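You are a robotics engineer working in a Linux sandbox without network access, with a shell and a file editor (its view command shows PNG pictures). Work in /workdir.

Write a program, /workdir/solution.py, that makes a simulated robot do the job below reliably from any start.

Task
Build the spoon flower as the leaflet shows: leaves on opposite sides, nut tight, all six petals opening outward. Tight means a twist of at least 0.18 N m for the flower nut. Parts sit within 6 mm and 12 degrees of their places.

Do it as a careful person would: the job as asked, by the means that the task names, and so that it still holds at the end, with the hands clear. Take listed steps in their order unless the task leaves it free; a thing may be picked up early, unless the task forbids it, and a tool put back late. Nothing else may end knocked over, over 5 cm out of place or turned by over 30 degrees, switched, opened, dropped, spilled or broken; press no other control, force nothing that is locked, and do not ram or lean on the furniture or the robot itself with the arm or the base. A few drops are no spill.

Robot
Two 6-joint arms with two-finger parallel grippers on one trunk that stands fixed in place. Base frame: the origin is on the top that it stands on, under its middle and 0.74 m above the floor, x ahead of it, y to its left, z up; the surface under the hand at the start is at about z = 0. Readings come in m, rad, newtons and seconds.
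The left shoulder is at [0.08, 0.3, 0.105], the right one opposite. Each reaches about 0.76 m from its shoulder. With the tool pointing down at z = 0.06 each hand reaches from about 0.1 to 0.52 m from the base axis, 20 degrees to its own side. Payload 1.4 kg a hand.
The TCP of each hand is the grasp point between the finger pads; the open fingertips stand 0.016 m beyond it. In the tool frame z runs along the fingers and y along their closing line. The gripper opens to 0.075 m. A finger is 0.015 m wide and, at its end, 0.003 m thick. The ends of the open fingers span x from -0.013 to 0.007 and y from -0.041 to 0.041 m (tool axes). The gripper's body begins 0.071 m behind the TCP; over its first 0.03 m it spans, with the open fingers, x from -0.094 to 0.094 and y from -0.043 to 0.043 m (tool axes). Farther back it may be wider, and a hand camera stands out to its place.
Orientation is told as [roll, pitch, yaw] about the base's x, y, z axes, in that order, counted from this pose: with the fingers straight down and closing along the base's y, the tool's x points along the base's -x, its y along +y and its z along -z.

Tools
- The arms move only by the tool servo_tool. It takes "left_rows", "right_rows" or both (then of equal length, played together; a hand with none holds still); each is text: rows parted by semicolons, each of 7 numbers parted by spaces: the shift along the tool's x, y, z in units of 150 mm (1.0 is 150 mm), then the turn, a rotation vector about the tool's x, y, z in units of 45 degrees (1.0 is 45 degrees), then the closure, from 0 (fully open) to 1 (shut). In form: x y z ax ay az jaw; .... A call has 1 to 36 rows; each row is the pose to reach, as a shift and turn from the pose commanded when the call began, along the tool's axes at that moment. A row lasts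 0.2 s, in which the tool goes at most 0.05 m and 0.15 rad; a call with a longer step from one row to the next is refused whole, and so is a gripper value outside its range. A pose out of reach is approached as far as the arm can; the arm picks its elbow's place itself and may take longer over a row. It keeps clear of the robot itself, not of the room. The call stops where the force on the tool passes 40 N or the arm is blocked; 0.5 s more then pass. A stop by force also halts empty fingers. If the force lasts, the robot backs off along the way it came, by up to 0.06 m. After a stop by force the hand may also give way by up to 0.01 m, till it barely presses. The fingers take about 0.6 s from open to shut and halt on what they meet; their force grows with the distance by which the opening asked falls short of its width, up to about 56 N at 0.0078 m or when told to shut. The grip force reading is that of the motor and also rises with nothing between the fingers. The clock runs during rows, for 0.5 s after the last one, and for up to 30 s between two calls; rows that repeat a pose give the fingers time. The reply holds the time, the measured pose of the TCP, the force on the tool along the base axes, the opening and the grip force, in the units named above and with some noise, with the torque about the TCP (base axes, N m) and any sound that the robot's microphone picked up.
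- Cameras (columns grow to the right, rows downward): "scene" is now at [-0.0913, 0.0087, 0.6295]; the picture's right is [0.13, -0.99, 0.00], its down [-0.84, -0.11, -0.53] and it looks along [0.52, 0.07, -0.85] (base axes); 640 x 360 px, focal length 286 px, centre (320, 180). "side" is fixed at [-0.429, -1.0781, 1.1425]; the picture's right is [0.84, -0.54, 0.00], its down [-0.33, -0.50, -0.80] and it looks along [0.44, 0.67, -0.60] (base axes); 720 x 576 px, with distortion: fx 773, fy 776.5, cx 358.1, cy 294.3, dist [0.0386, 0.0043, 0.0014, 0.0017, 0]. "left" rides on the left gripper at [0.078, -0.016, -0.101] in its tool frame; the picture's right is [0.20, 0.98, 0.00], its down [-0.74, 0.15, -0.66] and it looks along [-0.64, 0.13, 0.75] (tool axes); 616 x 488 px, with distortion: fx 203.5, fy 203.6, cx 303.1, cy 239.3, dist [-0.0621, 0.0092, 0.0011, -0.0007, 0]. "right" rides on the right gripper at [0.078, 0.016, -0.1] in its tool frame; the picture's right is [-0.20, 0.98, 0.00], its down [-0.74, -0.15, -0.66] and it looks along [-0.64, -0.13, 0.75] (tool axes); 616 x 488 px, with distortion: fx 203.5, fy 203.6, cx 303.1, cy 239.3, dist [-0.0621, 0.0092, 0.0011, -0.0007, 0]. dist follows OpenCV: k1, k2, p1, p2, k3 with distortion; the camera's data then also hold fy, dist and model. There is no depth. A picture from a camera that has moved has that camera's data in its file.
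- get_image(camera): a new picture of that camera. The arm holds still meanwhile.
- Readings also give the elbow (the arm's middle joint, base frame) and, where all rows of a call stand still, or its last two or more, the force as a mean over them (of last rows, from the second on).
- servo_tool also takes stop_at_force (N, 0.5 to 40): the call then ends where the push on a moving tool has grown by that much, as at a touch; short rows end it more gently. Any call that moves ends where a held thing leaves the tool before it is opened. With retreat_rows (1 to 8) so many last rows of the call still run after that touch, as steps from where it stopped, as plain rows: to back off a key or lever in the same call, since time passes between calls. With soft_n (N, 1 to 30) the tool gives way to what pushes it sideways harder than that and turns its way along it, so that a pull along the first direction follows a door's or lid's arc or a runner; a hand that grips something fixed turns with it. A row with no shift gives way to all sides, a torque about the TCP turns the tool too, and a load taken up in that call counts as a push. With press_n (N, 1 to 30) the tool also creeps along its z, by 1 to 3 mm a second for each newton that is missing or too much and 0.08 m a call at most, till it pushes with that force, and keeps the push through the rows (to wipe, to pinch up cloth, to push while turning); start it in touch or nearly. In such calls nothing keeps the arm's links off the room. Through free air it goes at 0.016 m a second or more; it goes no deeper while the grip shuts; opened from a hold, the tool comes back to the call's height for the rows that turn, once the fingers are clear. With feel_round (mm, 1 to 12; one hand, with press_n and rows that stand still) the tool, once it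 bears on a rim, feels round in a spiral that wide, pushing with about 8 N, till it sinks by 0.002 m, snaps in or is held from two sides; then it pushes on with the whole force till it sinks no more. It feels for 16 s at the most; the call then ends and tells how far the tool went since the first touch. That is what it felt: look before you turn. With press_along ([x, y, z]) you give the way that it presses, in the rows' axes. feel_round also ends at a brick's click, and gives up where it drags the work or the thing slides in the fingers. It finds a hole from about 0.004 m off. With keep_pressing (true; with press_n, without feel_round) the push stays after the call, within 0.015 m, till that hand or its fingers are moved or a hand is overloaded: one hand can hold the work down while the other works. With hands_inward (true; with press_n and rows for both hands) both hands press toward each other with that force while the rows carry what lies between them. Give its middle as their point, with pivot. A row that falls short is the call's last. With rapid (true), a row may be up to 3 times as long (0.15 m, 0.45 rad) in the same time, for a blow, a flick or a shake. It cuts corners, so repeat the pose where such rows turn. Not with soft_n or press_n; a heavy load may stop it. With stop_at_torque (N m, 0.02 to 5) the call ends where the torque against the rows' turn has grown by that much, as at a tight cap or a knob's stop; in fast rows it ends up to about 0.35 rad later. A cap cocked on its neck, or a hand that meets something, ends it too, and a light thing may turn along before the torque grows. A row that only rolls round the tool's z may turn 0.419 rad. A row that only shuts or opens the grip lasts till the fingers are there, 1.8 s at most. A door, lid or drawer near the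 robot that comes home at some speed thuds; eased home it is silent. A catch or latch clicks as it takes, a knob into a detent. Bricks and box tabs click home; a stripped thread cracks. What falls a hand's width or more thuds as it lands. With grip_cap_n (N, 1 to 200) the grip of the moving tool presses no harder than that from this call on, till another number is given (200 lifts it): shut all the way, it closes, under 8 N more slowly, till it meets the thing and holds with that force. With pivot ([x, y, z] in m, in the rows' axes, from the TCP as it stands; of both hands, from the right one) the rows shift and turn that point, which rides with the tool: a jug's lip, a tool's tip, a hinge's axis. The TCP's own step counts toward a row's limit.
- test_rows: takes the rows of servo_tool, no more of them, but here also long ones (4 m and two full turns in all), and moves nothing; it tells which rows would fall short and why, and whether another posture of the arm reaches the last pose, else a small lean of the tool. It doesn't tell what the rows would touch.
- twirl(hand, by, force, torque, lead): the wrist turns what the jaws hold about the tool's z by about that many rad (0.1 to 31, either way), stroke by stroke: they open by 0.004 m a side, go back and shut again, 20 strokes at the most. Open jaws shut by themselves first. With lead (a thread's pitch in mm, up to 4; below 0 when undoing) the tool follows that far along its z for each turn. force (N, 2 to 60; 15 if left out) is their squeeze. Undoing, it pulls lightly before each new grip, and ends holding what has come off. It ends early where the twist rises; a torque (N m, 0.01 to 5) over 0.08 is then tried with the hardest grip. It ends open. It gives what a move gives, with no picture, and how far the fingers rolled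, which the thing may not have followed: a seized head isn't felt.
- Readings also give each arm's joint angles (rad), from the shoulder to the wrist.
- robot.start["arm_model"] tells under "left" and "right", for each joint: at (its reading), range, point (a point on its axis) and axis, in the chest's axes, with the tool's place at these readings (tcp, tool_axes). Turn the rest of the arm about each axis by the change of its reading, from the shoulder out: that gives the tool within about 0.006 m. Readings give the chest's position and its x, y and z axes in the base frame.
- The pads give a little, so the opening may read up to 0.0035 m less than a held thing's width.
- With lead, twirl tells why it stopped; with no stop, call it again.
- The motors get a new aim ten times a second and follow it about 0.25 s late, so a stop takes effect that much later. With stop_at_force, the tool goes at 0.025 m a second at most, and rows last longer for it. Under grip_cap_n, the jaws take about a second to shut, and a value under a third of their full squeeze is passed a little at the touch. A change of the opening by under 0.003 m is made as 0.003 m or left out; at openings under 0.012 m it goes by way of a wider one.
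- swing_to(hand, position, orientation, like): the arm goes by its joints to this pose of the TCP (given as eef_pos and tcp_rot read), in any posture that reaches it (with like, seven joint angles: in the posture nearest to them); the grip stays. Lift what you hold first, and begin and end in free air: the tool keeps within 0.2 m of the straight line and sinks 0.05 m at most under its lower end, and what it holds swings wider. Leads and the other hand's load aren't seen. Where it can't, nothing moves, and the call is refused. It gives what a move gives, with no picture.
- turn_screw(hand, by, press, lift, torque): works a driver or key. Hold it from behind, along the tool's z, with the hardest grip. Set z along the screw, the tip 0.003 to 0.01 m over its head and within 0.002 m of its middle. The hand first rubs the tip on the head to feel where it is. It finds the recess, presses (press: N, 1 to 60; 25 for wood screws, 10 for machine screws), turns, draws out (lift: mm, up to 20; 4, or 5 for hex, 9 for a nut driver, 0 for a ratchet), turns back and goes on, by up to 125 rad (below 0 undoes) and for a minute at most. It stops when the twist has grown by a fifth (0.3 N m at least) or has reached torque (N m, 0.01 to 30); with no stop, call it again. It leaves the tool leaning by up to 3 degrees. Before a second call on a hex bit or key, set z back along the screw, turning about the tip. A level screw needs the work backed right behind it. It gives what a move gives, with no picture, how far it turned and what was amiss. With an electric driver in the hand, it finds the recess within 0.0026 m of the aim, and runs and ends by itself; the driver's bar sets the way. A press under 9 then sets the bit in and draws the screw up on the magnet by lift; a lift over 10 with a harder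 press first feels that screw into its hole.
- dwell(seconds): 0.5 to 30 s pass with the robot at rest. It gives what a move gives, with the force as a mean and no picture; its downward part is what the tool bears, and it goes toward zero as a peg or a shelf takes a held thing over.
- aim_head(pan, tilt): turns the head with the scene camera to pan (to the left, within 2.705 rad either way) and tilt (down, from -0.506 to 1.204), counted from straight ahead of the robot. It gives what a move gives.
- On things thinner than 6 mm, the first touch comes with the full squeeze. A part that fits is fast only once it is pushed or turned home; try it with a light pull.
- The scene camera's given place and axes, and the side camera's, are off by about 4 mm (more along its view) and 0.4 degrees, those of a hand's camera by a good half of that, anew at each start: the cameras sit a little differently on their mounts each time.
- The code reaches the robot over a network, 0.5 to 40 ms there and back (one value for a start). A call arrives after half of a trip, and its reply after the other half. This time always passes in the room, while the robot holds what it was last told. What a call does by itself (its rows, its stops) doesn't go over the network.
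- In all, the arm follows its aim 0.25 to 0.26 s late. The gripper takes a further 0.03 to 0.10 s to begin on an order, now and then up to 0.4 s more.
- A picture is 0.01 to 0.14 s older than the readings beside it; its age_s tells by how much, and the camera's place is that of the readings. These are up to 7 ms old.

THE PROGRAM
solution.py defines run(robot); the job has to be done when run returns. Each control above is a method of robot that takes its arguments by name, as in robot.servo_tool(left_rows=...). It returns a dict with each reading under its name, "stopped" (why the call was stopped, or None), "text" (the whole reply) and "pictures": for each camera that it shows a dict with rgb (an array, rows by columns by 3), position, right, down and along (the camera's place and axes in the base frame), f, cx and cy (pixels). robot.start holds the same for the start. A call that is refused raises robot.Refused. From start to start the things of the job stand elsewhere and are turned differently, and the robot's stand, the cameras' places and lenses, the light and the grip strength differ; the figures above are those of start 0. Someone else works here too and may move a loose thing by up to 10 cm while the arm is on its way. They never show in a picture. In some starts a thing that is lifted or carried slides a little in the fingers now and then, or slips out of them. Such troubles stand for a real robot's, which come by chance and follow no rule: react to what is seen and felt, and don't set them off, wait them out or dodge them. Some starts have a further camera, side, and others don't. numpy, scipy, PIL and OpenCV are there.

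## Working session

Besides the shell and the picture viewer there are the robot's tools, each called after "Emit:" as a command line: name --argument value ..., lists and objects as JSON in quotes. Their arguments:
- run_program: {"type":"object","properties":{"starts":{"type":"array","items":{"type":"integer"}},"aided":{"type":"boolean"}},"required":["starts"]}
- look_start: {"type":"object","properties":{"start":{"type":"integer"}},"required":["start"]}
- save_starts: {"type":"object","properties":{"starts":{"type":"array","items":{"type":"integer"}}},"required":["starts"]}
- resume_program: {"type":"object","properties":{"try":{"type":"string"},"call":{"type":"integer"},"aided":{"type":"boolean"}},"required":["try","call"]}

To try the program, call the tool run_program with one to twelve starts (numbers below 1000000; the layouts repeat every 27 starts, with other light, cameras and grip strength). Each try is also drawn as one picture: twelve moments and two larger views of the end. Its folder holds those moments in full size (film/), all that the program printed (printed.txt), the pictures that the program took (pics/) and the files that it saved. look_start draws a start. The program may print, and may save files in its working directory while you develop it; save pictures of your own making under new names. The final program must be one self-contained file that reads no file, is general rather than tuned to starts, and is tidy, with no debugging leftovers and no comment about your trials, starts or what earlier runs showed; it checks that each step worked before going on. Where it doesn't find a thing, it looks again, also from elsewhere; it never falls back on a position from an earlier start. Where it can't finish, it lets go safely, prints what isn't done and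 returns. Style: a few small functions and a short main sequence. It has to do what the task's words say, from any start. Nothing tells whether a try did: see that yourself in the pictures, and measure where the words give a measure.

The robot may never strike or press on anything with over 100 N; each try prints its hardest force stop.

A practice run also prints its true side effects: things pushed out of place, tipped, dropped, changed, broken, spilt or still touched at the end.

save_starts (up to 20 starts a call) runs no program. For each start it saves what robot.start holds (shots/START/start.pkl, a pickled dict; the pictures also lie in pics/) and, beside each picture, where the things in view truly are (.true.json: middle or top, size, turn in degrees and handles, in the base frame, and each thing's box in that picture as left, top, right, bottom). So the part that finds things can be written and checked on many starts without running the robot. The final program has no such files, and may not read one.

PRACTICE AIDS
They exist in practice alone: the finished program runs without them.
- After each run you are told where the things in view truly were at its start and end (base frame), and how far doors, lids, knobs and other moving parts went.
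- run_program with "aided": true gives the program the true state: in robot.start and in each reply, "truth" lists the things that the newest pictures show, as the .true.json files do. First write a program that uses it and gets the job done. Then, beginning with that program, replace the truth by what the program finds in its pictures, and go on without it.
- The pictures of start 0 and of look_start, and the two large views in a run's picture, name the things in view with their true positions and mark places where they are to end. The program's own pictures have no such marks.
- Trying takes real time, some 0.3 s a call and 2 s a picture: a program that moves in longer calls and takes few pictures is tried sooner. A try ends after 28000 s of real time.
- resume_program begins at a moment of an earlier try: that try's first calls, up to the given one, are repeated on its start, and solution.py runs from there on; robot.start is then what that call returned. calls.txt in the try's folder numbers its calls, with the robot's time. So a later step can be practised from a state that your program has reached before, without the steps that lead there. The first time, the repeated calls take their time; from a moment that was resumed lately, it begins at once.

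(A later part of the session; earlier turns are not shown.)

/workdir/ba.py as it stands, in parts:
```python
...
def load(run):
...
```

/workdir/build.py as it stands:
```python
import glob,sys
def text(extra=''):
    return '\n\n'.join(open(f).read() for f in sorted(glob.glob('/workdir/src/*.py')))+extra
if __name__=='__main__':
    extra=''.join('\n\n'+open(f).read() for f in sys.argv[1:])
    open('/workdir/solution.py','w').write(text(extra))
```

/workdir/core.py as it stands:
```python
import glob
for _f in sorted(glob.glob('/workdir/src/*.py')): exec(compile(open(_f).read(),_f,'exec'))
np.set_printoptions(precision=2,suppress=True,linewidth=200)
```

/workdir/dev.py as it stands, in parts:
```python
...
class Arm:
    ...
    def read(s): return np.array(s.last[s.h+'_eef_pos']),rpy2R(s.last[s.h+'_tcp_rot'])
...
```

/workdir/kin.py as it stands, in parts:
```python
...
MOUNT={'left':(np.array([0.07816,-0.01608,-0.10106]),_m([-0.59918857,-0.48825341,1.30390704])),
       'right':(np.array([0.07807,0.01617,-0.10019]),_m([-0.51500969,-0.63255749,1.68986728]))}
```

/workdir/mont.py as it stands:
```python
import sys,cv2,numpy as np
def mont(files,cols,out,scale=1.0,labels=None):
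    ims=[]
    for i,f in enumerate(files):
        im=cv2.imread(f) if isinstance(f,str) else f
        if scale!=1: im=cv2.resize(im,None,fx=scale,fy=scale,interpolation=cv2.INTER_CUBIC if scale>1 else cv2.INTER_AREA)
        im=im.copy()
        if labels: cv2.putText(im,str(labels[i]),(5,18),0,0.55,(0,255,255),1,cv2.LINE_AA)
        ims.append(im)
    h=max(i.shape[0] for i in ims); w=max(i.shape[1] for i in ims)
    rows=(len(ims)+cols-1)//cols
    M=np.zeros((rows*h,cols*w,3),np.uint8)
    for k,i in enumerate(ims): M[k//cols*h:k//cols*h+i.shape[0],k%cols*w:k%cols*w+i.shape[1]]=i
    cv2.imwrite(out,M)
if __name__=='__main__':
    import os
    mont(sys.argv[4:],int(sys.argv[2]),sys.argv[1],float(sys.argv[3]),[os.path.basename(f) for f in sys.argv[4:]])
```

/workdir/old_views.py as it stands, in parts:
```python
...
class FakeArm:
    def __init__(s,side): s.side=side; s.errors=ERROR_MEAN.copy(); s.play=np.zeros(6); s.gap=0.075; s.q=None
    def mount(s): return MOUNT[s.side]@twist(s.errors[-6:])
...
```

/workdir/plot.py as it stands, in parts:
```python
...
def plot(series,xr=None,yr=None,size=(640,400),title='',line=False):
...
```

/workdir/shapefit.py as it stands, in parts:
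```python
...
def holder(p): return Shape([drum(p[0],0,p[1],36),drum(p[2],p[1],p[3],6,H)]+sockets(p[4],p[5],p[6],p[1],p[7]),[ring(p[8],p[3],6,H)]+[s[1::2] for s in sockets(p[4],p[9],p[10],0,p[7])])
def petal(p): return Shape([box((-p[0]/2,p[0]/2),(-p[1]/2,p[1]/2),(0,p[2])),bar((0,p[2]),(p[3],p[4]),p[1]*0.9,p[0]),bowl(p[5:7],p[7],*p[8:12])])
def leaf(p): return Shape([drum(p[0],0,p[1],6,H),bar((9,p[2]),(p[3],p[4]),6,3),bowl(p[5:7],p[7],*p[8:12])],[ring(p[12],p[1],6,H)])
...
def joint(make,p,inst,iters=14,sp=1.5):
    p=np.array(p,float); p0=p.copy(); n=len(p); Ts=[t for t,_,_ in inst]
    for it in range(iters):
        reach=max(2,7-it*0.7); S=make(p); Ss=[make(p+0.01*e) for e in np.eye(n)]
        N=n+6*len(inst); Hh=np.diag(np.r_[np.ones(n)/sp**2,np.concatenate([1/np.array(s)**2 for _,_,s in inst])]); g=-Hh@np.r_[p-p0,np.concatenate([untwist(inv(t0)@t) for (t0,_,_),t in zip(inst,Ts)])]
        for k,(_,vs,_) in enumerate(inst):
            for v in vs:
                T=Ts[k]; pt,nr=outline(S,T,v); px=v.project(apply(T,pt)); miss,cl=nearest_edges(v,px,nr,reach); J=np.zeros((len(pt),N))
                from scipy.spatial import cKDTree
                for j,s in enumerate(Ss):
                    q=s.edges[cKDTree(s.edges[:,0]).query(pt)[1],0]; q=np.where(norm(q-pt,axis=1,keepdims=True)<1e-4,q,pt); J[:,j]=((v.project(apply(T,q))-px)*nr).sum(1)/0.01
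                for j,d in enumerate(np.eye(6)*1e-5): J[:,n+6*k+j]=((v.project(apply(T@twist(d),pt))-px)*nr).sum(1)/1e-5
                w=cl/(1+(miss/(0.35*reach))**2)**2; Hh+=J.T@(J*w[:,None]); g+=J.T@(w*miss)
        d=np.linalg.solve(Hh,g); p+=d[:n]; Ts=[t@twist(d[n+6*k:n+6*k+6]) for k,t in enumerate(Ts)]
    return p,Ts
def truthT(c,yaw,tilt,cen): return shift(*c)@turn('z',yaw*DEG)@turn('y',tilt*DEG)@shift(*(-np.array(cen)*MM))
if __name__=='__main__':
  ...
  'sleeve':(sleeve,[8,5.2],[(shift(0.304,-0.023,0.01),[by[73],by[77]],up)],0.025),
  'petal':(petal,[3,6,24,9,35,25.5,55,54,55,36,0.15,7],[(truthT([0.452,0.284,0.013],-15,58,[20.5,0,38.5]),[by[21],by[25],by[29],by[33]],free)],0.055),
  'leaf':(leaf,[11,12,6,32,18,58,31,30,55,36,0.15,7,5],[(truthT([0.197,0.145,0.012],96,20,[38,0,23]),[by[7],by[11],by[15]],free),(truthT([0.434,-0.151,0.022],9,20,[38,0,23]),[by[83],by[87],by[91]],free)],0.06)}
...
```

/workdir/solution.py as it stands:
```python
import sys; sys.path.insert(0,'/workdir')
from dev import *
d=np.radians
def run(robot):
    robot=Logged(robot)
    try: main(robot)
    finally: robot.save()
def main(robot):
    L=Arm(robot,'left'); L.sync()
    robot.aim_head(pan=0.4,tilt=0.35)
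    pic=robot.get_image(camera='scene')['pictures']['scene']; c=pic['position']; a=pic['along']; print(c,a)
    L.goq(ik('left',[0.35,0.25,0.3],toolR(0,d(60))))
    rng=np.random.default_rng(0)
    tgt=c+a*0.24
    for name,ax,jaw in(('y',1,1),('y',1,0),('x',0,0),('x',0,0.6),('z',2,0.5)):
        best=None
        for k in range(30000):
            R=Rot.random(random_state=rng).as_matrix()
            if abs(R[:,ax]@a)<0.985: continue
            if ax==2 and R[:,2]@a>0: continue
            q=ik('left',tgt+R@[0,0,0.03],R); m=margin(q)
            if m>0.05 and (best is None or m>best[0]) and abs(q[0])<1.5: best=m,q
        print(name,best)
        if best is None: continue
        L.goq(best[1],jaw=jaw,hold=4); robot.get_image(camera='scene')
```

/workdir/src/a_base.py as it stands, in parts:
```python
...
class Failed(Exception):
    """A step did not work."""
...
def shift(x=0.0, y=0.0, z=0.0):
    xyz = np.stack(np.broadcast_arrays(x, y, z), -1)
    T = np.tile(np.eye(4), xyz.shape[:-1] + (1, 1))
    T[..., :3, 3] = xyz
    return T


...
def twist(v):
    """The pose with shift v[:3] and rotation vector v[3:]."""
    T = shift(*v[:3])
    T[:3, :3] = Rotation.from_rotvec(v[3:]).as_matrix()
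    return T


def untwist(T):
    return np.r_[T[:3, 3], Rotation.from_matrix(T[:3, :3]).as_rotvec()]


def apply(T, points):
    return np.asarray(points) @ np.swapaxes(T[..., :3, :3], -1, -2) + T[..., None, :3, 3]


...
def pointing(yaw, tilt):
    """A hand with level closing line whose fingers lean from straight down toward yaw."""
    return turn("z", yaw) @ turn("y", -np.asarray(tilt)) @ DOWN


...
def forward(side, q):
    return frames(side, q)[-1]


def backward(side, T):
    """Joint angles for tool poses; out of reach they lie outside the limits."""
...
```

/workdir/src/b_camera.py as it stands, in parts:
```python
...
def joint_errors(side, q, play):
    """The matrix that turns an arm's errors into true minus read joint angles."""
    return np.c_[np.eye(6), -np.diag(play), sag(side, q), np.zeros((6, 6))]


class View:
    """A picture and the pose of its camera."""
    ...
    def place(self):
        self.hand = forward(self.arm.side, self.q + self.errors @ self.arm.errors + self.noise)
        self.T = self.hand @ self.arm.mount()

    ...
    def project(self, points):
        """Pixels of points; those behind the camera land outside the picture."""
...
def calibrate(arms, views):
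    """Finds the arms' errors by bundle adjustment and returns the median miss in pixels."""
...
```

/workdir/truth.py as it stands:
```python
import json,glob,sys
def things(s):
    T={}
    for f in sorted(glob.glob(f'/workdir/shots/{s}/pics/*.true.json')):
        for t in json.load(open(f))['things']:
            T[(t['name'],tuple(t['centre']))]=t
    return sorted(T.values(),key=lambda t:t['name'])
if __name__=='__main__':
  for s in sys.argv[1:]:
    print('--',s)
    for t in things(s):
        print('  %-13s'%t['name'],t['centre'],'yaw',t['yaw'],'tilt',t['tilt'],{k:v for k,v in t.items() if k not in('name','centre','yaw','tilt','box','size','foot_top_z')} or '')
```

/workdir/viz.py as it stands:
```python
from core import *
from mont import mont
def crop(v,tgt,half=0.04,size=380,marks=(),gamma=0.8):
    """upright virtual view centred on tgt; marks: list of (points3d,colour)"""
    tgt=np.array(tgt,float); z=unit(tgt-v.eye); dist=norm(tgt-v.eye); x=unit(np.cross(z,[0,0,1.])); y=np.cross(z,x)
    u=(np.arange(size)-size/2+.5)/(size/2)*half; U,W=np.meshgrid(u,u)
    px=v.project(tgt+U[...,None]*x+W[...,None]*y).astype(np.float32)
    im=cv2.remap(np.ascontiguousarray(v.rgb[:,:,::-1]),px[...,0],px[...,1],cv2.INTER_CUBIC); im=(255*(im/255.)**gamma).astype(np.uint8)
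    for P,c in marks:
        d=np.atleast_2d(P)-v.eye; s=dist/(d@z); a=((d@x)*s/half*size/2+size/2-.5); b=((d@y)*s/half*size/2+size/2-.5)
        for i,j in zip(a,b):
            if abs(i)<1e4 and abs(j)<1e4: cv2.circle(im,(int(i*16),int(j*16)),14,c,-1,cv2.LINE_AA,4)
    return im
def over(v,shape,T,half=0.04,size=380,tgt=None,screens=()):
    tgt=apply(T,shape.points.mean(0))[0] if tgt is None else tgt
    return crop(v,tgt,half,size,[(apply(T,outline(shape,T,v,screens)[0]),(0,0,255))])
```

```bash
cd /workdir && cat > t6.py <<'E'
from viz import *
from old_views import FakeArm,load_old
import pickle,os,sys
import core
from scipy.optimize import least_squares
G={25:[4.31,0.72,-2.42,-0.18,-1.1,0.65],0:[-4.38,-1.23,-0.8,0.11,-1.,0.26]}
for s in (25,0):
  arms,V,X=pickle.load(open(f'cal{s}.pkl','rb'))
  core.JOINT_NOISE[:]=np.array([0.3,0.3,0.3,0.3,0.3,0.3])*DEG
  V=V[:70]
  if not os.path.exists(f'free{s}.pkl'):
      e,X=calibrate(list(arms.values()),V); print(e); pickle.dump((arms,V,X),open(f'free{s}.pkl','wb'))
  arms,V,X=pickle.load(open(f'free{s}.pkl','rb'))
  g=np.array(G[s])*([MM]*3+[DEG]*3); W=shift(0.06,0,0.105)@twist(g)@shift(-0.06,0,-0.105)
  for side,a in arms.items():
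    vs=[v for v in V if v.arm.side==side]; Tm=np.array([W@v.T for v in vs]); Q=np.array([v.q for v in vs]); E=np.array([v.errors for v in vs]); S=shift(*SHOULDER[side])
    def f(x):
        T=S@twist(x[19:25])@inv(S)@forward(side,Q+E@x[:19])@MOUNT[side]@twist(x[13:19])
        r=np.array([untwist(d) for d in inv(T)@Tm])/([0.5*MM]*3+[0.12*DEG]*3)
        return np.r_[r.ravel(),(x[:19]-ERROR_MEAN)/ERROR_SPREAD/2,x[19:25]/([10*MM]*3+[2*DEG]*2+[0.01*DEG])]
    r=least_squares(f,np.r_[a.errors,np.zeros(6)],loss='soft_l1'); x=r.x; sd=np.sqrt(np.diag(inv(r.jac.T@r.jac)))
    print(s,side,'off',x[:6]/DEG,'sag',x[12].round(2),'cam',x[13:16]/MM,'base',x[19:22]/MM,x[22:25]/DEG,'+-',sd[19:22]/MM,sd[22:24]/DEG,'rms',np.sqrt((r.fun[:6*len(vs)]**2).mean()).round(2))
E
python3 t6.py
```

```text
0.2940327174797615
25 left off [-0.5   0.46 -0.77  0.81 -1.78 -2.58] sag 0.92 cam [0.82 3.87 1.17] base [ 1.33  0.8  -4.38] [-0.12 -1.13 -0.  ] +- [0.37 0.36 0.95] [0.06 0.07] rms 0.75
25 right off [ 0.33  0.37 -0.15  1.53  0.41  0.57] sag 0.9 cam [ 3.44 -1.78  0.28] base [ 8.14  0.35 -1.33] [-0.16 -1.26  0.  ] +- [0.54 0.57 1.33] [0.09 0.12] rms 0.74
0.2764042826180578
0 left off [-0.06  0.46 -0.56 -1.42  0.39  1.73] sag 1.32 cam [-1.44  1.47 -1.2 ] base [-5.12 -1.37  0.14] [ 0.02 -1.29 -0.  ] +- [0.38 0.4  0.98] [0.07 0.09] rms 1.31
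0 right off [-0.5  -0.06 -0.77 -0.5  -1.22 -0.51] sag 1.17 cam [ 1.15  0.62 -2.95] base [-2.49 -1.76 -3.42] [ 0.06 -0.99 -0.  ] +- [0.62 0.59 1.28] [0.1  0.15] rms 1.34
```

```bash
cd /workdir
sed -i 's/self.hand = forward(self.arm.side, self.q + self.errors/self.hand = self.arm.base @ forward(self.arm.side, self.q + self.errors/' src/b_camera.py
sed -i 's/s.gap=0.075; s.q=None/s.gap=0.075; s.q=None; s.base=np.eye(4)/' old_views.py
python3 - <<'E'
import re
t=open('/workdir/shapefit.py').read()
t=t.replace("by={","W=shift(0.06,0,0.105)@twist(np.array([4.31,0.72,-2.42,-0.18,-1.1,0.65])*([MM]*3+[DEG]*3))@shift(-0.06,0,-0.105)\nfor a in arms.values(): a.base=W\nfor v in V: v.place()\nby={")
open('/workdir/shapefit.py','w').write(t)
E
python3 shapefit.py 14 holder stem nut sleeve
```

```text
holder [26.76  5.18 12.65 18.89 20.91  6.43 10.15 18.46  4.39  2.33  6.19]
   [ 314.96 -251.09    0.37] [-0.52  0.75  0.37  0.12  0.16 -0.25] [53.51 53.51 18.89]
stem [  4.93 168.89   3.92]
   [360.47  95.64   0.32] [-0.64  0.47  0.32 -0.07  0.06 19.48] [ 8.53  9.85 89.  ]
nut [ 7.81 13.02 12.42  3.93]
   [463.23  95.89   0.36] [ 1.23  0.89  0.36 -0.37  0.25 -4.19] [24.85 24.85 26.  ]
sleeve [8.06 4.46]
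   [305.66 -22.55   9.71] [ 1.66  0.45 -0.29  0.56 -0.87 -1.31] [16.12 16.12 36.  ]
```

View /workdir/v/a.png

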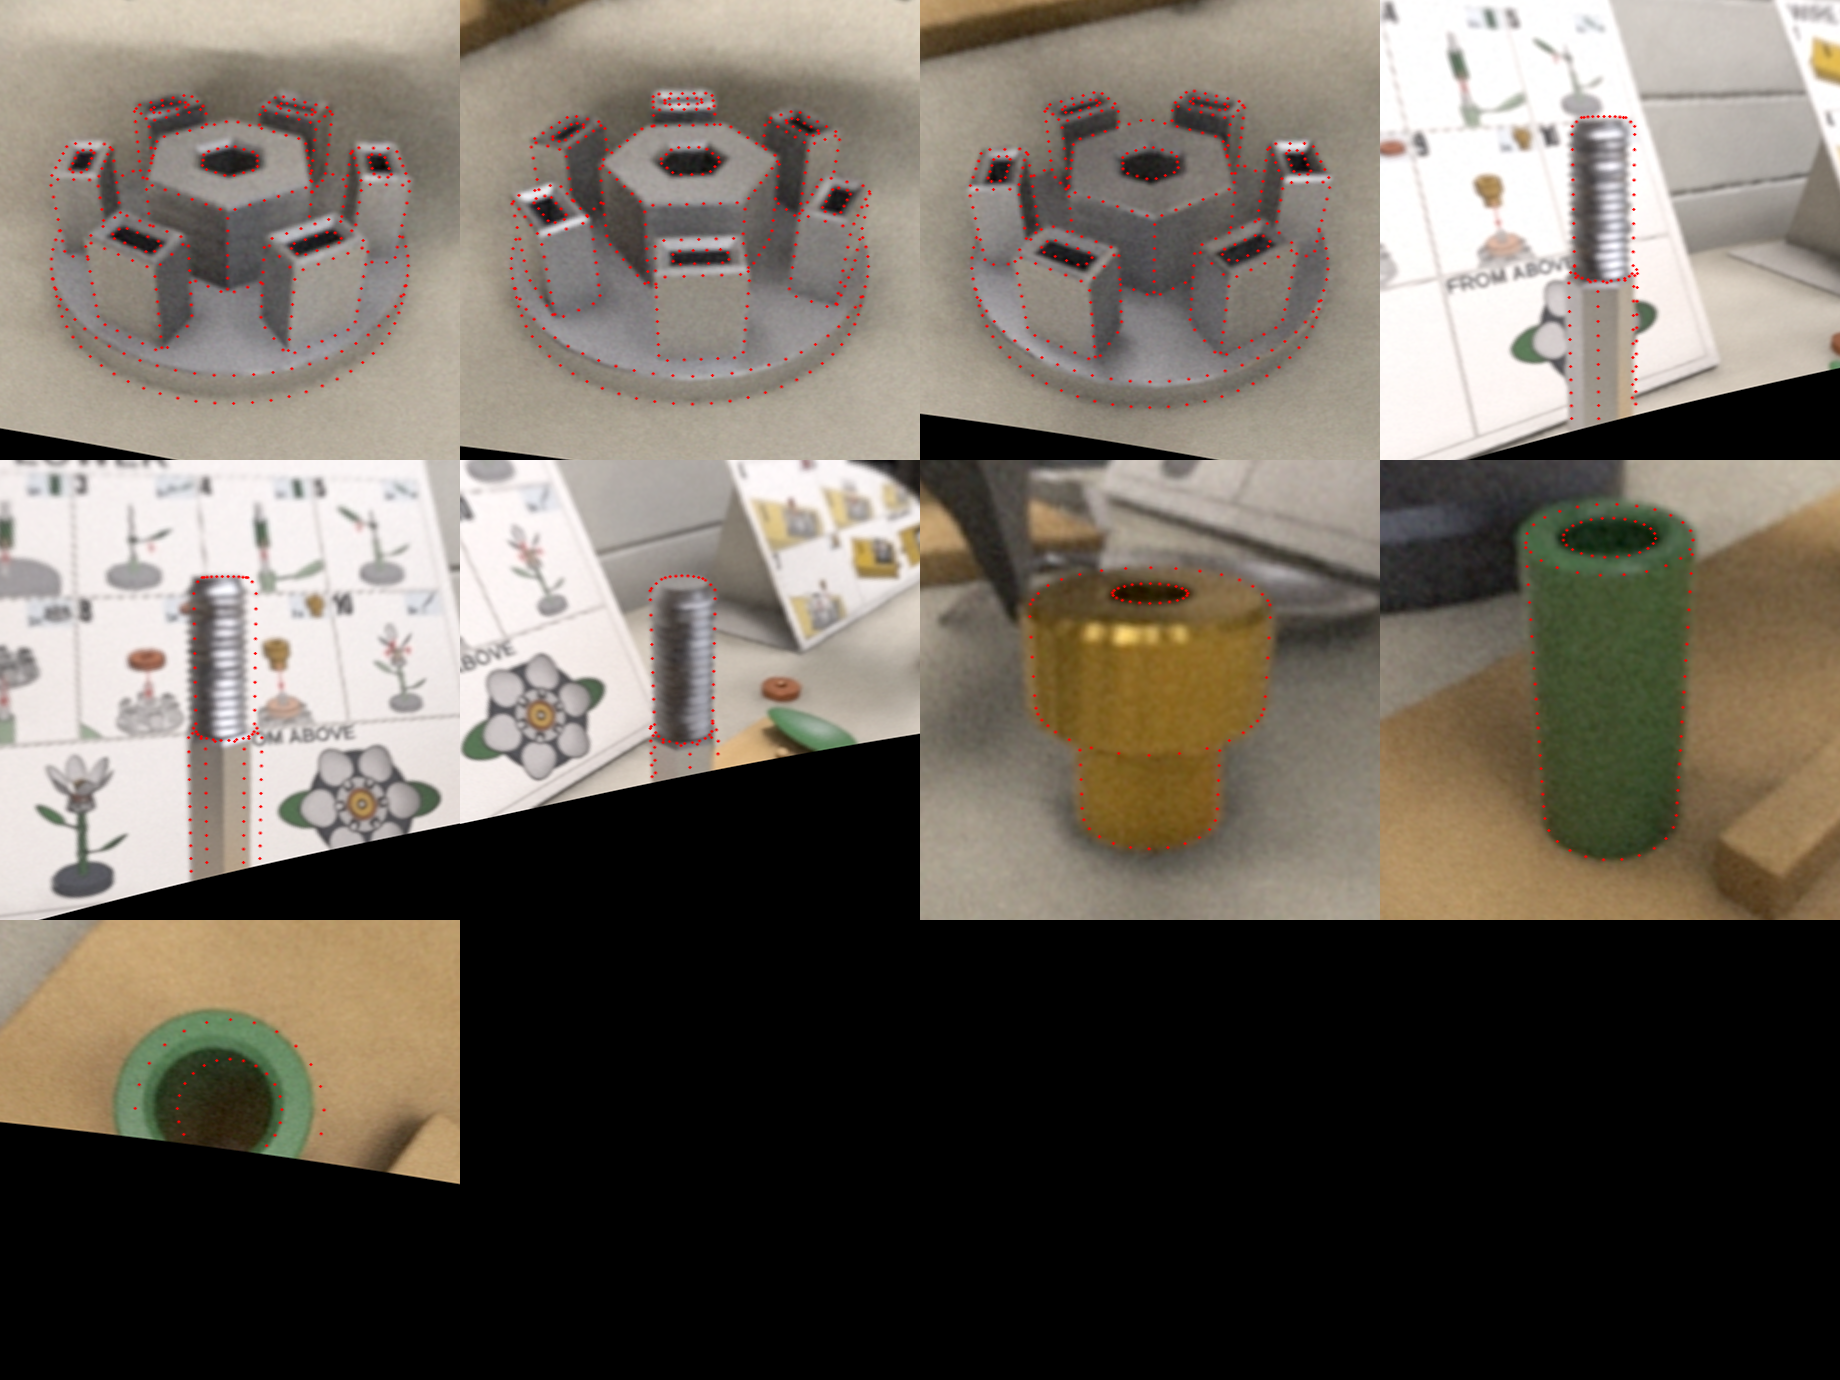

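```bash
cd /workdir && python3 - <<'E'
t=open('/workdir/shapefit.py').read()
t=t.replace("""        N=n+6*len(inst); Hh=np.diag(np.r_[np.ones(n)/sp**2,np.concatenate([1/np.array(s)**2 for _,_,s in inst])]); g=-Hh@np.r_[p-p0,np.concatenate([untwist(inv(t0)@t) for (t0,_,_),t in zip(inst,Ts)])]
""","""        AV=[v for _,vs,_ in inst for v in vs]; n1=n+6*len(inst); N=n1+3*len(AV)
        for v in AV:
            if not hasattr(v,'e0'): v.e0=v.eye.copy()
        Hh=np.diag(np.r_[np.ones(n)/sp**2,np.concatenate([1/np.array(s)**2 for _,_,s in inst]),np.ones(3*len(AV))/(0.3*MM)**2]); g=-Hh@np.r_[p-p0,np.concatenate([untwist(inv(t0)@t) for (t0,_,_),t in zip(inst,Ts)]),np.concatenate([v.eye-v.e0 for v in AV])]
""")
t=t.replace("""                w=cl/""","""                for j,d in enumerate(np.eye(3)*1e-5): J[:,n1+3*AV.index(v)+j]=((v.project(apply(T,pt)-d)-px)*nr).sum(1)/1e-5
                w=cl/""")
t=t.replace("for k,t in enumerate(Ts)]\n    return","for k,t in enumerate(Ts)]\n        for k,v in enumerate(AV): v.T[:3,3]+=d[n1+3*k:n1+3*k+3]\n    return")
t=t.replace("box((-p[0]/2,p[0]/2),(-p[1]/2,p[1]/2),(0,p[2])),bar((0,p[2]),(p[3],p[4]),p[1]*0.9,p[0])","box((-p[0]/2,p[0]/2),(-p[1]/2,p[1]/2),(0,p[2])),bar((0,p[2]),(p[3],p[4]),p[12],p[13])").replace("[3,6,24,9,35,25.5,55,54,55,36,0.15,7]","[2,6,24,9,35,25.5,55,54,55,36,0.15,7,6,2.5]")
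open('/workdir/shapefit.py','w').write(t)
E
python3 shapefit.py 16 petal leaf
```

```text
petal [ 2.77  5.76 23.78  7.17 33.24 23.9  53.25 51.18 57.12 37.07  0.15  7.    6.62  0.84]
   [410.53 296.08  10.11] [ 0.06  0.93  0.35  0.6  -0.23  0.62] [43.19 37.44 75.5 ]
leaf [10.36 11.41  4.23 32.47 16.94 59.06 28.6  32.59 61.78 35.75  0.18  7.    4.55]
   [202.42  99.97   3.12] [-1.58 -0.69 -0.86 -0.16 -0.58  0.36] [94.06 36.3  45.24]
   [ 391.39 -157.42   14.11] [ 0.2   0.33  0.85  0.07 -0.7   0.5 ] [94.06 36.3  45.24]
```

View /workdir/v/a.png

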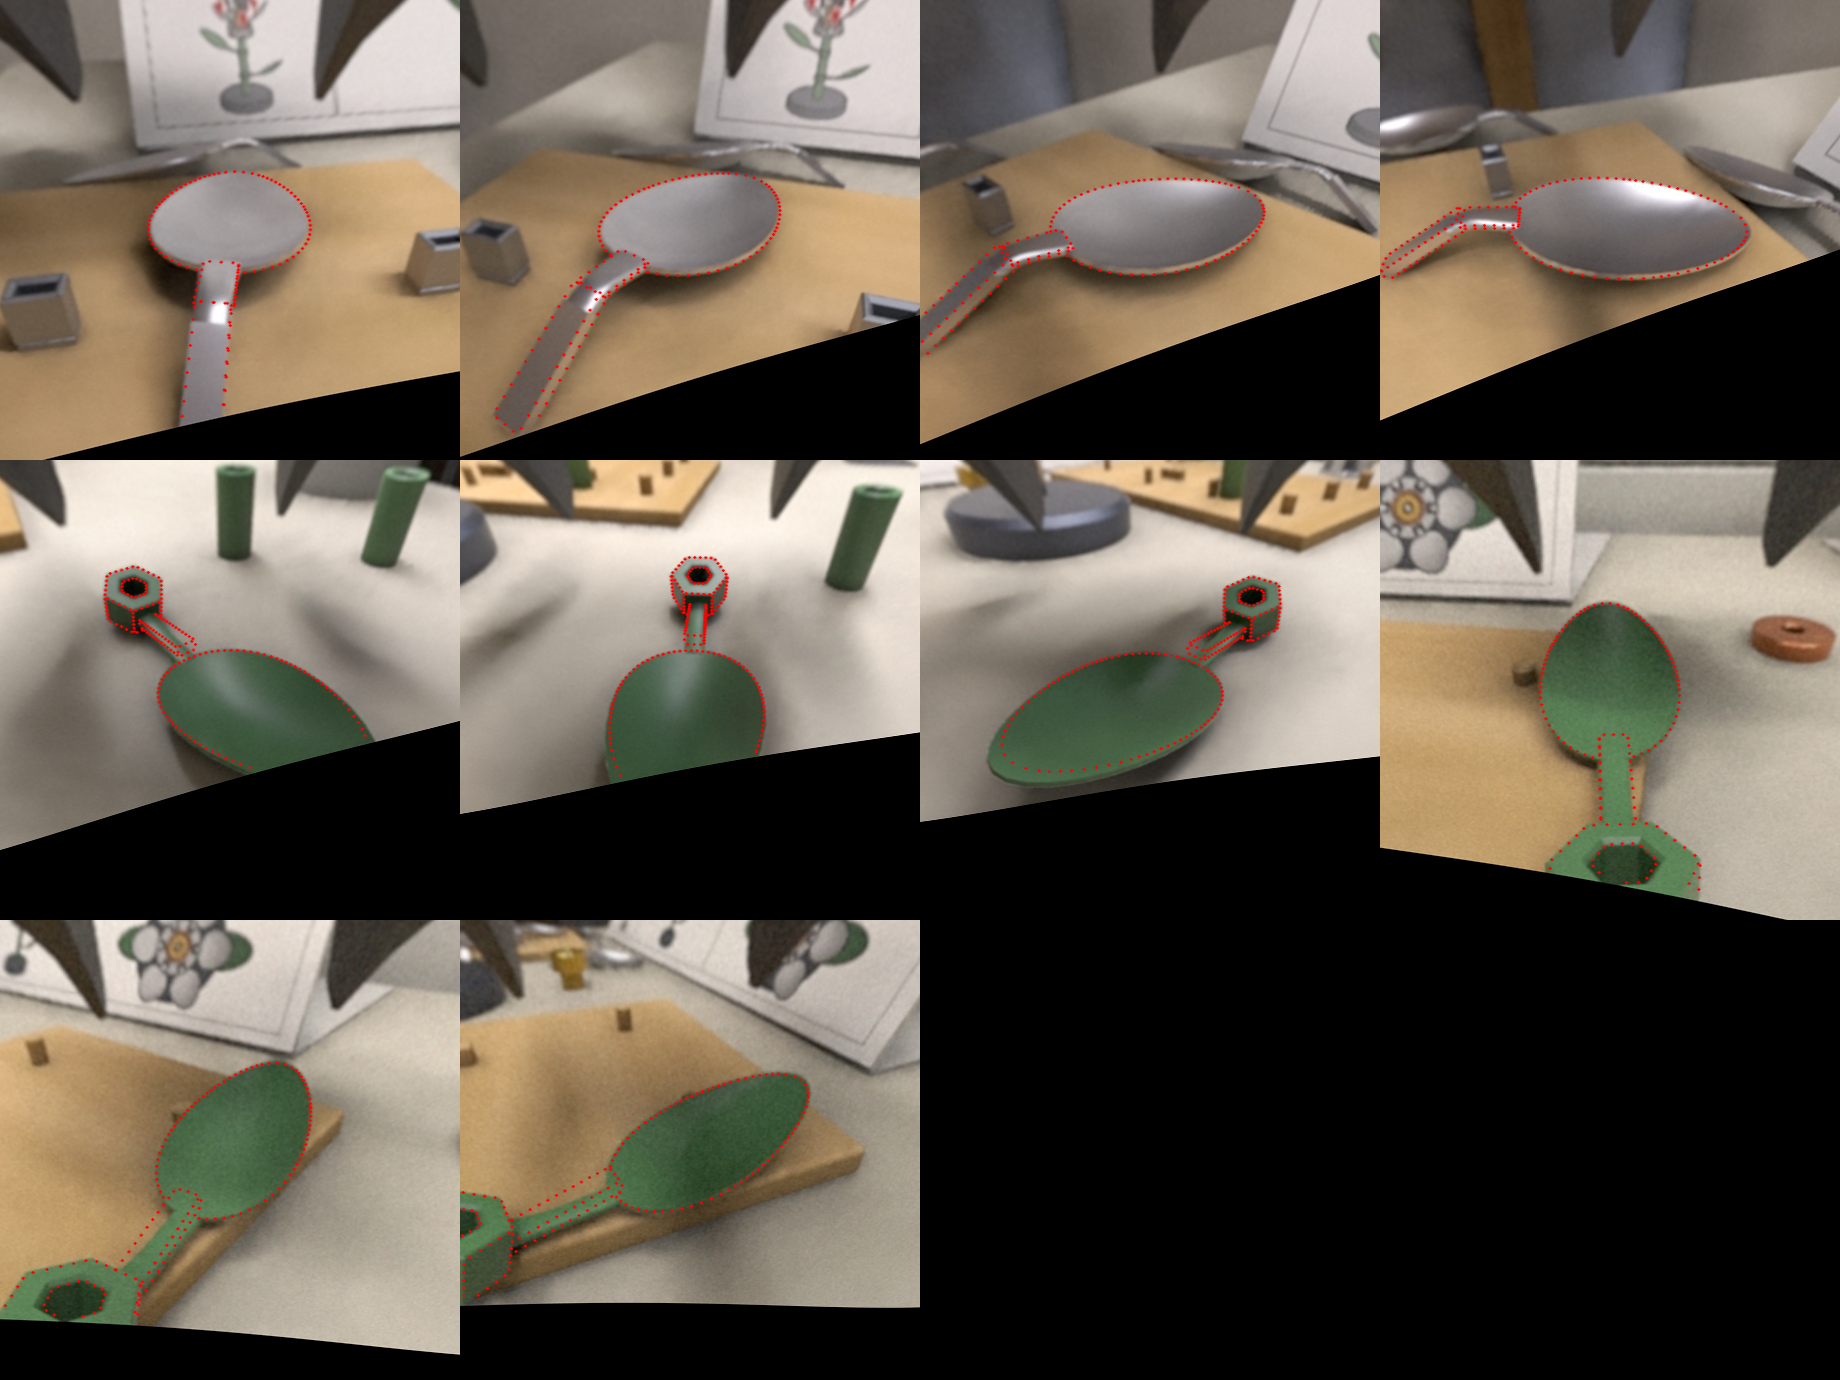

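```bash
cd /workdir
cat > src/e_arm.py <<'E'
# ---------------------------------------------------------------- arms

DRAG = np.array([0.37, 0.6, 1.05, 1.0, 0.9, 0.95]) * DEG      # how far friction holds each joint behind its command
NUDGE = np.array([0.4, 0.6, 0.7, 0.8, 0.8, 0.8]) * DEG


class Arm:
    """An arm, with the model that turns its readings into true poses."""

    def __init__(self, robot, side):
        self.robot, self.side = robot, side
        self.errors, self.base, self.play = ERROR_MEAN.copy(), np.eye(4), np.zeros(6)
        self.q, self.jaw, self.bias = None, 0.0, np.zeros(6)
        self.read(robot.start)
        self.resume()

    def read(self, reply):
        T = shift(*reply[self.side + "_eef_pos"])
        T[:3, :3] = Rotation.from_euler("xyz", reply[self.side + "_tcp_rot"]).as_matrix()
        q = backward(self.side, T @ DOWN)
        if self.q is not None:
            self.play = np.clip(self.play + np.where(abs(q - self.q) > 0.1 * DEG, q - self.q, 0) / (0.25 * DEG), -1, 1)
        self.q, self.gap, self.reply = q, reply[self.side + "_finger_gap"], reply

    def resume(self):
        """Makes the present pose the commanded one."""
        self.command = forward(self.side, self.q)
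        angles = Rotation.from_matrix((self.command @ DOWN)[:3, :3]).as_euler("xyz")
        self.read(self.robot.swing_to(hand=self.side, position=self.command[:3, 3].tolist(), orientation=angles.tolist()))

    def mount(self):
        return MOUNT[self.side] @ twist(self.errors[-6:])

    def offsets(self, q):
        return joint_errors(self.side, q, self.play) @ self.errors

    @property
    def pose(self):
        return self.base @ forward(self.side, self.q + self.offsets(self.q))

    def joints(self, T):
        """The readings at which the hand has that true pose."""
        q = backward(self.side, inv(self.base) @ T)
        return q - self.offsets(q.reshape(-1, 6).mean(0))

    def send(self, path, **options):
        """Commands one set of joint angles a row."""
        for first in range(0, len(path), 36):
            poses = forward(self.side, np.array(path[first:first + 36]))
            rows = [np.r_[untwist(T) / np.repeat([0.15, np.pi / 4], 3), self.jaw] for T in inv(self.command) @ poses]
            text = "; ".join(" ".join(f"{x:.7f}" for x in row) for row in rows)
            self.read(self.robot.servo_tool(**{self.side + "_rows": text}, **options))
            self.command = poses[-1]
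            if self.reply["stopped"] or any("out of reach" in key for key in self.reply):
                reason = self.reply["stopped"] or "out of reach"
                self.resume()
                raise Failed(f"the {self.side} arm stopped: {reason}")

    def steps(self, path, stride=1.0):
        """The way through these joint angles, cut into rows."""
        rows, last = [], backward(self.side, self.command)
        for q in path:
            T = forward(self.side, np.linspace(last, q, 12))
            moves = np.array([untwist(step) for step in inv(T[:-1]) @ T[1:]])
            size = 11 * max(norm(moves[:, :3], axis=1).max() / 0.04, norm(moves[:, 3:], axis=1).max() / 0.125)
            rows += list(np.linspace(last, q, max(1, int(np.ceil(size / stride))) + 1)[1:])
            last = q
        return rows

    def look(self):
        return View(self.robot.get_image(camera=self.side)["pictures"][self.side], self)
E
grep -n "def rpy2R" -A4 kin.py; cat > x1.py <<'E'
def run(robot):
    np.set_printoptions(precision=2,suppress=True,linewidth=200)
    a=Arm(robot,'left'); rng=np.random.default_rng(1)
    a.send(a.steps([backward('left',shift(0.33,0.25,0.22)@pointing(0,35*DEG))]))
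    for name,amps in (('A',np.linspace(3.2,1.4,12)),('B',np.linspace(2.8,1.4,24)),('C',np.linspace(2.6,0.8,16))):
        for k in range(4):
            q=backward('left',shift(*(np.array([0.33,0.25,0.22])+rng.uniform(-.02,.02,3)))@pointing(rng.uniform(-.3,.3),35*DEG))
            a.send(a.steps([q])); e0=(a.q-q)/DEG
            wig=[NUDGE*m*(-1)**i for i,m in enumerate(amps)]+[0]
            a.send([q+w for w in wig]); e1=(a.q-q)/DEG; b=a.q-q
            a.send([q-b+w for w in wig]); e2=(a.q-q)/DEG
            print(name,e1,e2,((forward('left',a.q)-forward('left',q))[:3,3]/MM))
E
python3 build.py x1.py
```

```text
4:def rpy2R(r): return Rot.from_euler('xyz',r).as_matrix()@R0
5-def R2rpy(R): return Rot.from_matrix(R@R0).as_euler('xyz')
6-def Rx(a): c,s=np.cos(a),np.sin(a); return np.array([[1,0,0],[0,c,-s],[0,s,c]])
7-def Ry(a): c,s=np.cos(a),np.sin(a); return np.array([[c,0,s],[0,1,0],[-s,0,c]])
8-def Rz(a): c,s=np.cos(a),np.sin(a); return np.array([[c,-s,0],[s,c,0],[0,0,1]])
```

Emit:
run_program --starts '[25]' --aided true

```text
start 25: the program crashed; ended at 4 s after 4 calls; force stops 0; side effects: none; picture: runs/010_start25/film.png
truly, at the start (base frame, m): stem sleeve middle [0.086, 0.112, 0.018], turned 22.0 degrees; stem sleeve middle [0.141, 0.072, 0.018], turned -142.0 degrees; stem sleeve middle [0.304, -0.023, 0.028], turned 31.0 degrees; spoon leaf middle [0.197, 0.145, 0.012], turned 96.0 degrees; spoon leaf middle [0.434, -0.151, 0.022], turned 9.0 degrees; petal holder middle [0.315, -0.252, 0.009], turned -32.0 degrees; centre disc middle [0.519, -0.215, 0.004], turned -156.0 degrees; spoon petal middle [0.496, 0.159, 0.003], turned -26.0 degrees; spoon petal middle [0.246, 0.361, 0.007], turned 100.0 degrees; spoon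 petal middle [0.519, 0.287, 0.004], turned 118.0 degrees; spoon petal middle [0.389, 0.23, 0.011], turned 91.0 degrees; spoon petal middle [0.431, 0.383, 0.003], turned 166.0 degrees; spoon petal middle [0.452, 0.284, 0.013], turned -15.0 degrees; flower nut middle [0.462, 0.095, 0.013], turned -166.0 degrees; spool nut middle [0.38, -0.4, 0.098], turned -90.0 degrees; petal board middle [0.37, 0.28, 0.012], turned -90.0 degrees
truly, at the end (base frame, m): stem sleeve middle [0.086, 0.112, 0.018], turned 22.0 degrees; stem sleeve middle [0.141, 0.072, 0.018], turned -142.0 degrees; stem sleeve middle [0.304, -0.023, 0.028], turned 31.0 degrees; spoon leaf middle [0.197, 0.145, 0.012], turned 96.0 degrees; spoon leaf middle [0.434, -0.151, 0.022], turned 9.0 degrees; petal holder middle [0.315, -0.252, 0.009], turned -32.0 degrees; centre disc middle [0.519, -0.215, 0.004], turned -156.0 degrees; spoon petal middle [0.496, 0.159, 0.003], turned -26.0 degrees; spoon petal middle [0.246, 0.361, 0.007], turned 100.0 degrees; spoon petal middle [0.519, 0.287, 0.004], turned 118.0 degrees; spoon petal middle [0.389, 0.23, 0.011], turned 91.0 degrees; spoon petal middle [0.431, 0.383, 0.003], turned 166.0 degrees; spoon petal middle [0.452, 0.284, 0.013], turned -15.0 degrees; flower nut middle [0.462, 0.095, 0.013], turned -166.0 degrees; spool nut middle [0.38, -0.4, 0.098], turned -90.0 degrees; wire spool middle [0.38, -0.4, 0.068], turned -90.0 degrees
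Traceback (most recent call last):
  File "solution.py", line 516, in run
    a.send([q+w for w in wig]); e1=(a.q-q)/DEG; b=a.q-q
    ~~~~~~^^^^^^^^^^^^^^^^^^^^
  File "solution.py", line 485, in send
    self.read(self.robot.servo_tool(**{self.side + "_rows": text}, **options))
              ~~~~~~~~~~~~~~~~~~~~~^^^^^^^^^^^^^^^^^^^^^^^^^^^^^^^^^^^^^^^^^^
Refused: row 2 steps farther than a row can; nothing moved
```

```bash
cd /workdir && cat > x1.py <<'E'
def run(robot):
    np.set_printoptions(precision=2,suppress=True,linewidth=200)
    a=Arm(robot,'left'); rng=np.random.default_rng(1); S=np.array([1,1,-1,1,1,1])
    a.send(a.steps([backward('left',shift(0.33,0.25,0.22)@pointing(0,35*DEG))]))
    for name,amps in (('A',np.linspace(3.2,1.4,12)),('B',np.linspace(2.8,1.4,24)),('C',np.linspace(2.6,0.8,16)),('D',np.repeat(np.linspace(2.4,0.8,14),1))):
        E=[]
        for k in range(6):
            q=backward('left',shift(*(np.array([0.33,0.25,0.22])+rng.uniform(-.02,.02,3)))@pointing(rng.uniform(-.3,.3),35*DEG))
            a.send(a.steps([q])); e0=(a.q-q)/DEG
            wig=[NUDGE*S*m*(-1)**i for i,m in enumerate(amps)]
            if name=='D': wig=list(np.repeat(wig,2,0))
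            wig+=[0]
            a.send([q+w for w in wig],rapid=True); e1=(a.q-q)/DEG; b=a.q-q
            a.send([q-b+w for w in wig],rapid=True); e2=(a.q-q)/DEG
            E.append(np.r_[e1,e2,((forward('left',a.q)-forward('left',q))[:3,3]/MM)])
        print(name,np.mean(E,0)); print(' ',np.std(E,0))
E
python3 build.py x1.py
```

```text
(no output)
```

Emit:
run_program --starts '[25]' --aided true

```text
start 25: the program ran to its end; ended at 255 s after 74 calls; force stops 0; side effects: none; picture: runs/011_start25/film.png
truly, at the start (base frame, m): stem sleeve middle [0.086, 0.112, 0.018], turned 22.0 degrees; stem sleeve middle [0.141, 0.072, 0.018], turned -142.0 degrees; stem sleeve middle [0.304, -0.023, 0.028], turned 31.0 degrees; spoon leaf middle [0.197, 0.145, 0.012], turned 96.0 degrees; spoon leaf middle [0.434, -0.151, 0.022], turned 9.0 degrees; petal holder middle [0.315, -0.252, 0.009], turned -32.0 degrees; centre disc middle [0.519, -0.215, 0.004], turned -156.0 degrees; spoon petal middle [0.496, 0.159, 0.003], turned -26.0 degrees; spoon petal middle [0.246, 0.361, 0.007], turned 100.0 degrees; spoon petal middle [0.519, 0.287, 0.004], turned 118.0 degrees; spoon petal middle [0.389, 0.23, 0.011], turned 91.0 degrees; spoon petal middle [0.431, 0.383, 0.003], turned 166.0 degrees; spoon petal middle [0.452, 0.284, 0.013], turned -15.0 degrees; flower nut middle [0.462, 0.095, 0.013], turned -166.0 degrees; spool nut middle [0.38, -0.4, 0.098], turned -90.0 degrees; petal board middle [0.37, 0.28, 0.012], turned -90.0 degrees
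truly, at the end (base frame, m): stem sleeve middle [0.086, 0.112, 0.018], turned 22.0 degrees; stem sleeve middle [0.141, 0.072, 0.018], turned -142.0 degrees; stem sleeve middle [0.304, -0.023, 0.028], turned 31.0 degrees; spoon leaf middle [0.197, 0.145, 0.012], turned 96.0 degrees; spoon leaf middle [0.434, -0.151, 0.022], turned 9.0 degrees; petal holder middle [0.315, -0.252, 0.009], turned -32.0 degrees; centre disc middle [0.519, -0.215, 0.004], turned -156.0 degrees; spoon petal middle [0.496, 0.159, 0.003], turned -26.0 degrees; spoon petal middle [0.246, 0.361, 0.007], turned 100.0 degrees; spoon petal middle [0.519, 0.287, 0.004], turned 118.0 degrees; spoon petal middle [0.389, 0.23, 0.011], turned 91.0 degrees; spoon petal middle [0.431, 0.383, 0.003], turned 166.0 degrees; spoon petal middle [0.452, 0.284, 0.013], turned -15.0 degrees; flower nut middle [0.462, 0.095, 0.013], turned -166.0 degrees; spool nut middle [0.38, -0.4, 0.098], turned -90.0 degrees; wire spool middle [0.38, -0.4, 0.068], turned -90.0 degrees
A [ 0.05  0.08  0.02  0.17  0.2  -0.01 -0.01  0.14 -0.07  0.1  -0.01  0.    0.02 -0.02 -0.4 ]
  [0.07 0.11 0.14 0.05 0.11 0.06 0.12 0.09 0.05 0.07 0.1  0.1  0.28 0.38 0.42]
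B [ 0.05  0.07  0.08  0.09  0.17  0.    0.01  0.04  0.02  0.09  0.06  0.01 -0.31 -0.06 -0.46]
  [0.11 0.11 0.31 0.16 0.15 0.07 0.1  0.11 0.12 0.19 0.08 0.11 0.37 0.3  0.48]
C [-0.03  0.17 -0.16  0.13  0.14  0.03  0.01  0.04  0.03  0.14  0.1  -0.   -0.55 -0.14 -0.58]
  [0.13 0.15 0.26 0.27 0.14 0.08 0.16 0.05 0.09 0.06 0.16 0.14 0.39 0.44 0.69]
D [-0.01 -0.07  0.23 -0.05  0.1   0.04  0.03  0.16 -0.05  0.11  0.05 -0.05  0.03 -0.02 -0.64]
  [0.09 0.11 0.2  0.16 0.13 0.07 0.13 0.14 0.21 0.15 0.19 0.12 0.24 0.47 0.63]
```

```bash
cd /workdir
python3 - <<'E'
import json,glob,numpy as np,pickle
from truth import things
for s in range(27):
    T=things(s); d={t['name']:t for t in T}
    st=[t for t in T if t['name']=='flower stand']
    print(s,[(t['name'][:12],t['centre'][:2],t['yaw']) for t in T if any(k in t['name'] for k in('board','stand','leaflet','spool nut'))])
import sys; sys.path.insert(0,'.')
from core import *
from old_views import FakeArm
arms,V,X=pickle.load(open('cal25.pkl','rb'))
W=shift(0.06,0,0.105)@twist(np.array([4.31,0.72,-2.42,-0.18,-1.1,0.65])*([MM]*3+[DEG]*3))@shift(-0.06,0,-0.105)
pickle.dump(({h:a.errors for h,a in arms.items()},W,apply(W,X)),open('err25.pkl','wb'))
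E
```

```text
0 [('petal board', [0.379, 0.256], -83.0), ('spool nut', [0.38, -0.4], -90.0)]
1 []
2 []
3 [('petal board', [0.37, 0.28], -90.0), ('spool nut', [0.38, -0.4], -90.0)]
4 []
5 [('petal board', [0.335, 0.232], -91.0), ('spool nut', [0.33, -0.45], -90.0)]
6 [('petal board', [0.325, 0.213], -84.0), ('spool nut', [0.33, -0.45], -90.0)]
7 [('stem parts b', [0.375, 0.315], -90.0)]
8 [('spool nut', [0.38, -0.3], -90.0)]
9 [('petal board', [0.37, 0.28], -90.0), ('spool nut', [0.38, -0.4], -90.0)]
10 [('petal board', [0.355, 0.287], -92.0), ('spool nut', [0.38, -0.4], -90.0)]
11 []
12 [('petal board', [0.32, 0.28], -90.0), ('spool nut', [0.33, -0.4], -90.0)]
13 [('petal board', [0.37, 0.28], -90.0), ('spool nut', [0.38, -0.4], -90.0)]
14 [('petal board', [0.325, 0.248], -96.0), ('spool nut', [0.38, -0.45], -90.0)]
15 [('petal board', [0.366, 0.259], -88.0), ('spool nut', [0.38, -0.4], -90.0)]
16 [('petal board', [0.378, 0.233], -90.0), ('spool nut', [0.38, -0.45], -90.0)]
17 [('petal board', [0.363, 0.231], -94.0), ('spool nut', [0.38, -0.45], -90.0)]
18 [('spool nut', [0.38, -0.3], -90.0)]
19 [('petal board', [0.37, 0.23], -90.0), ('spool nut', [0.38, -0.45], -90.0)]
20 [('spool nut', [0.38, -0.3], -90.0)]
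21 []
22 []
23 [('petal board', [0.374, 0.289], -91.0), ('spool nut', [0.38, -0.4], -90.0)]
24 [('petal board', [0.32, 0.23], -90.0), ('spool nut', [0.33, -0.45], -90.0)]
25 [('petal board', [0.37, 0.28], -90.0), ('spool nut', [0.38, -0.4], -90.0)]
26 []
```

```bash
cd /workdir && python3 - <<'E'
from mont import mont
mont([f'shots/{s}/pics/'+sorted(__import__('os').listdir(f'shots/{s}/pics'))[0].split('_')[0]+'_side.png' for s in (1,5,9,14,20,23)],3,'v/a.png',0.9,[1,5,9,14,20,23])
E
```

```text
(no output)
```

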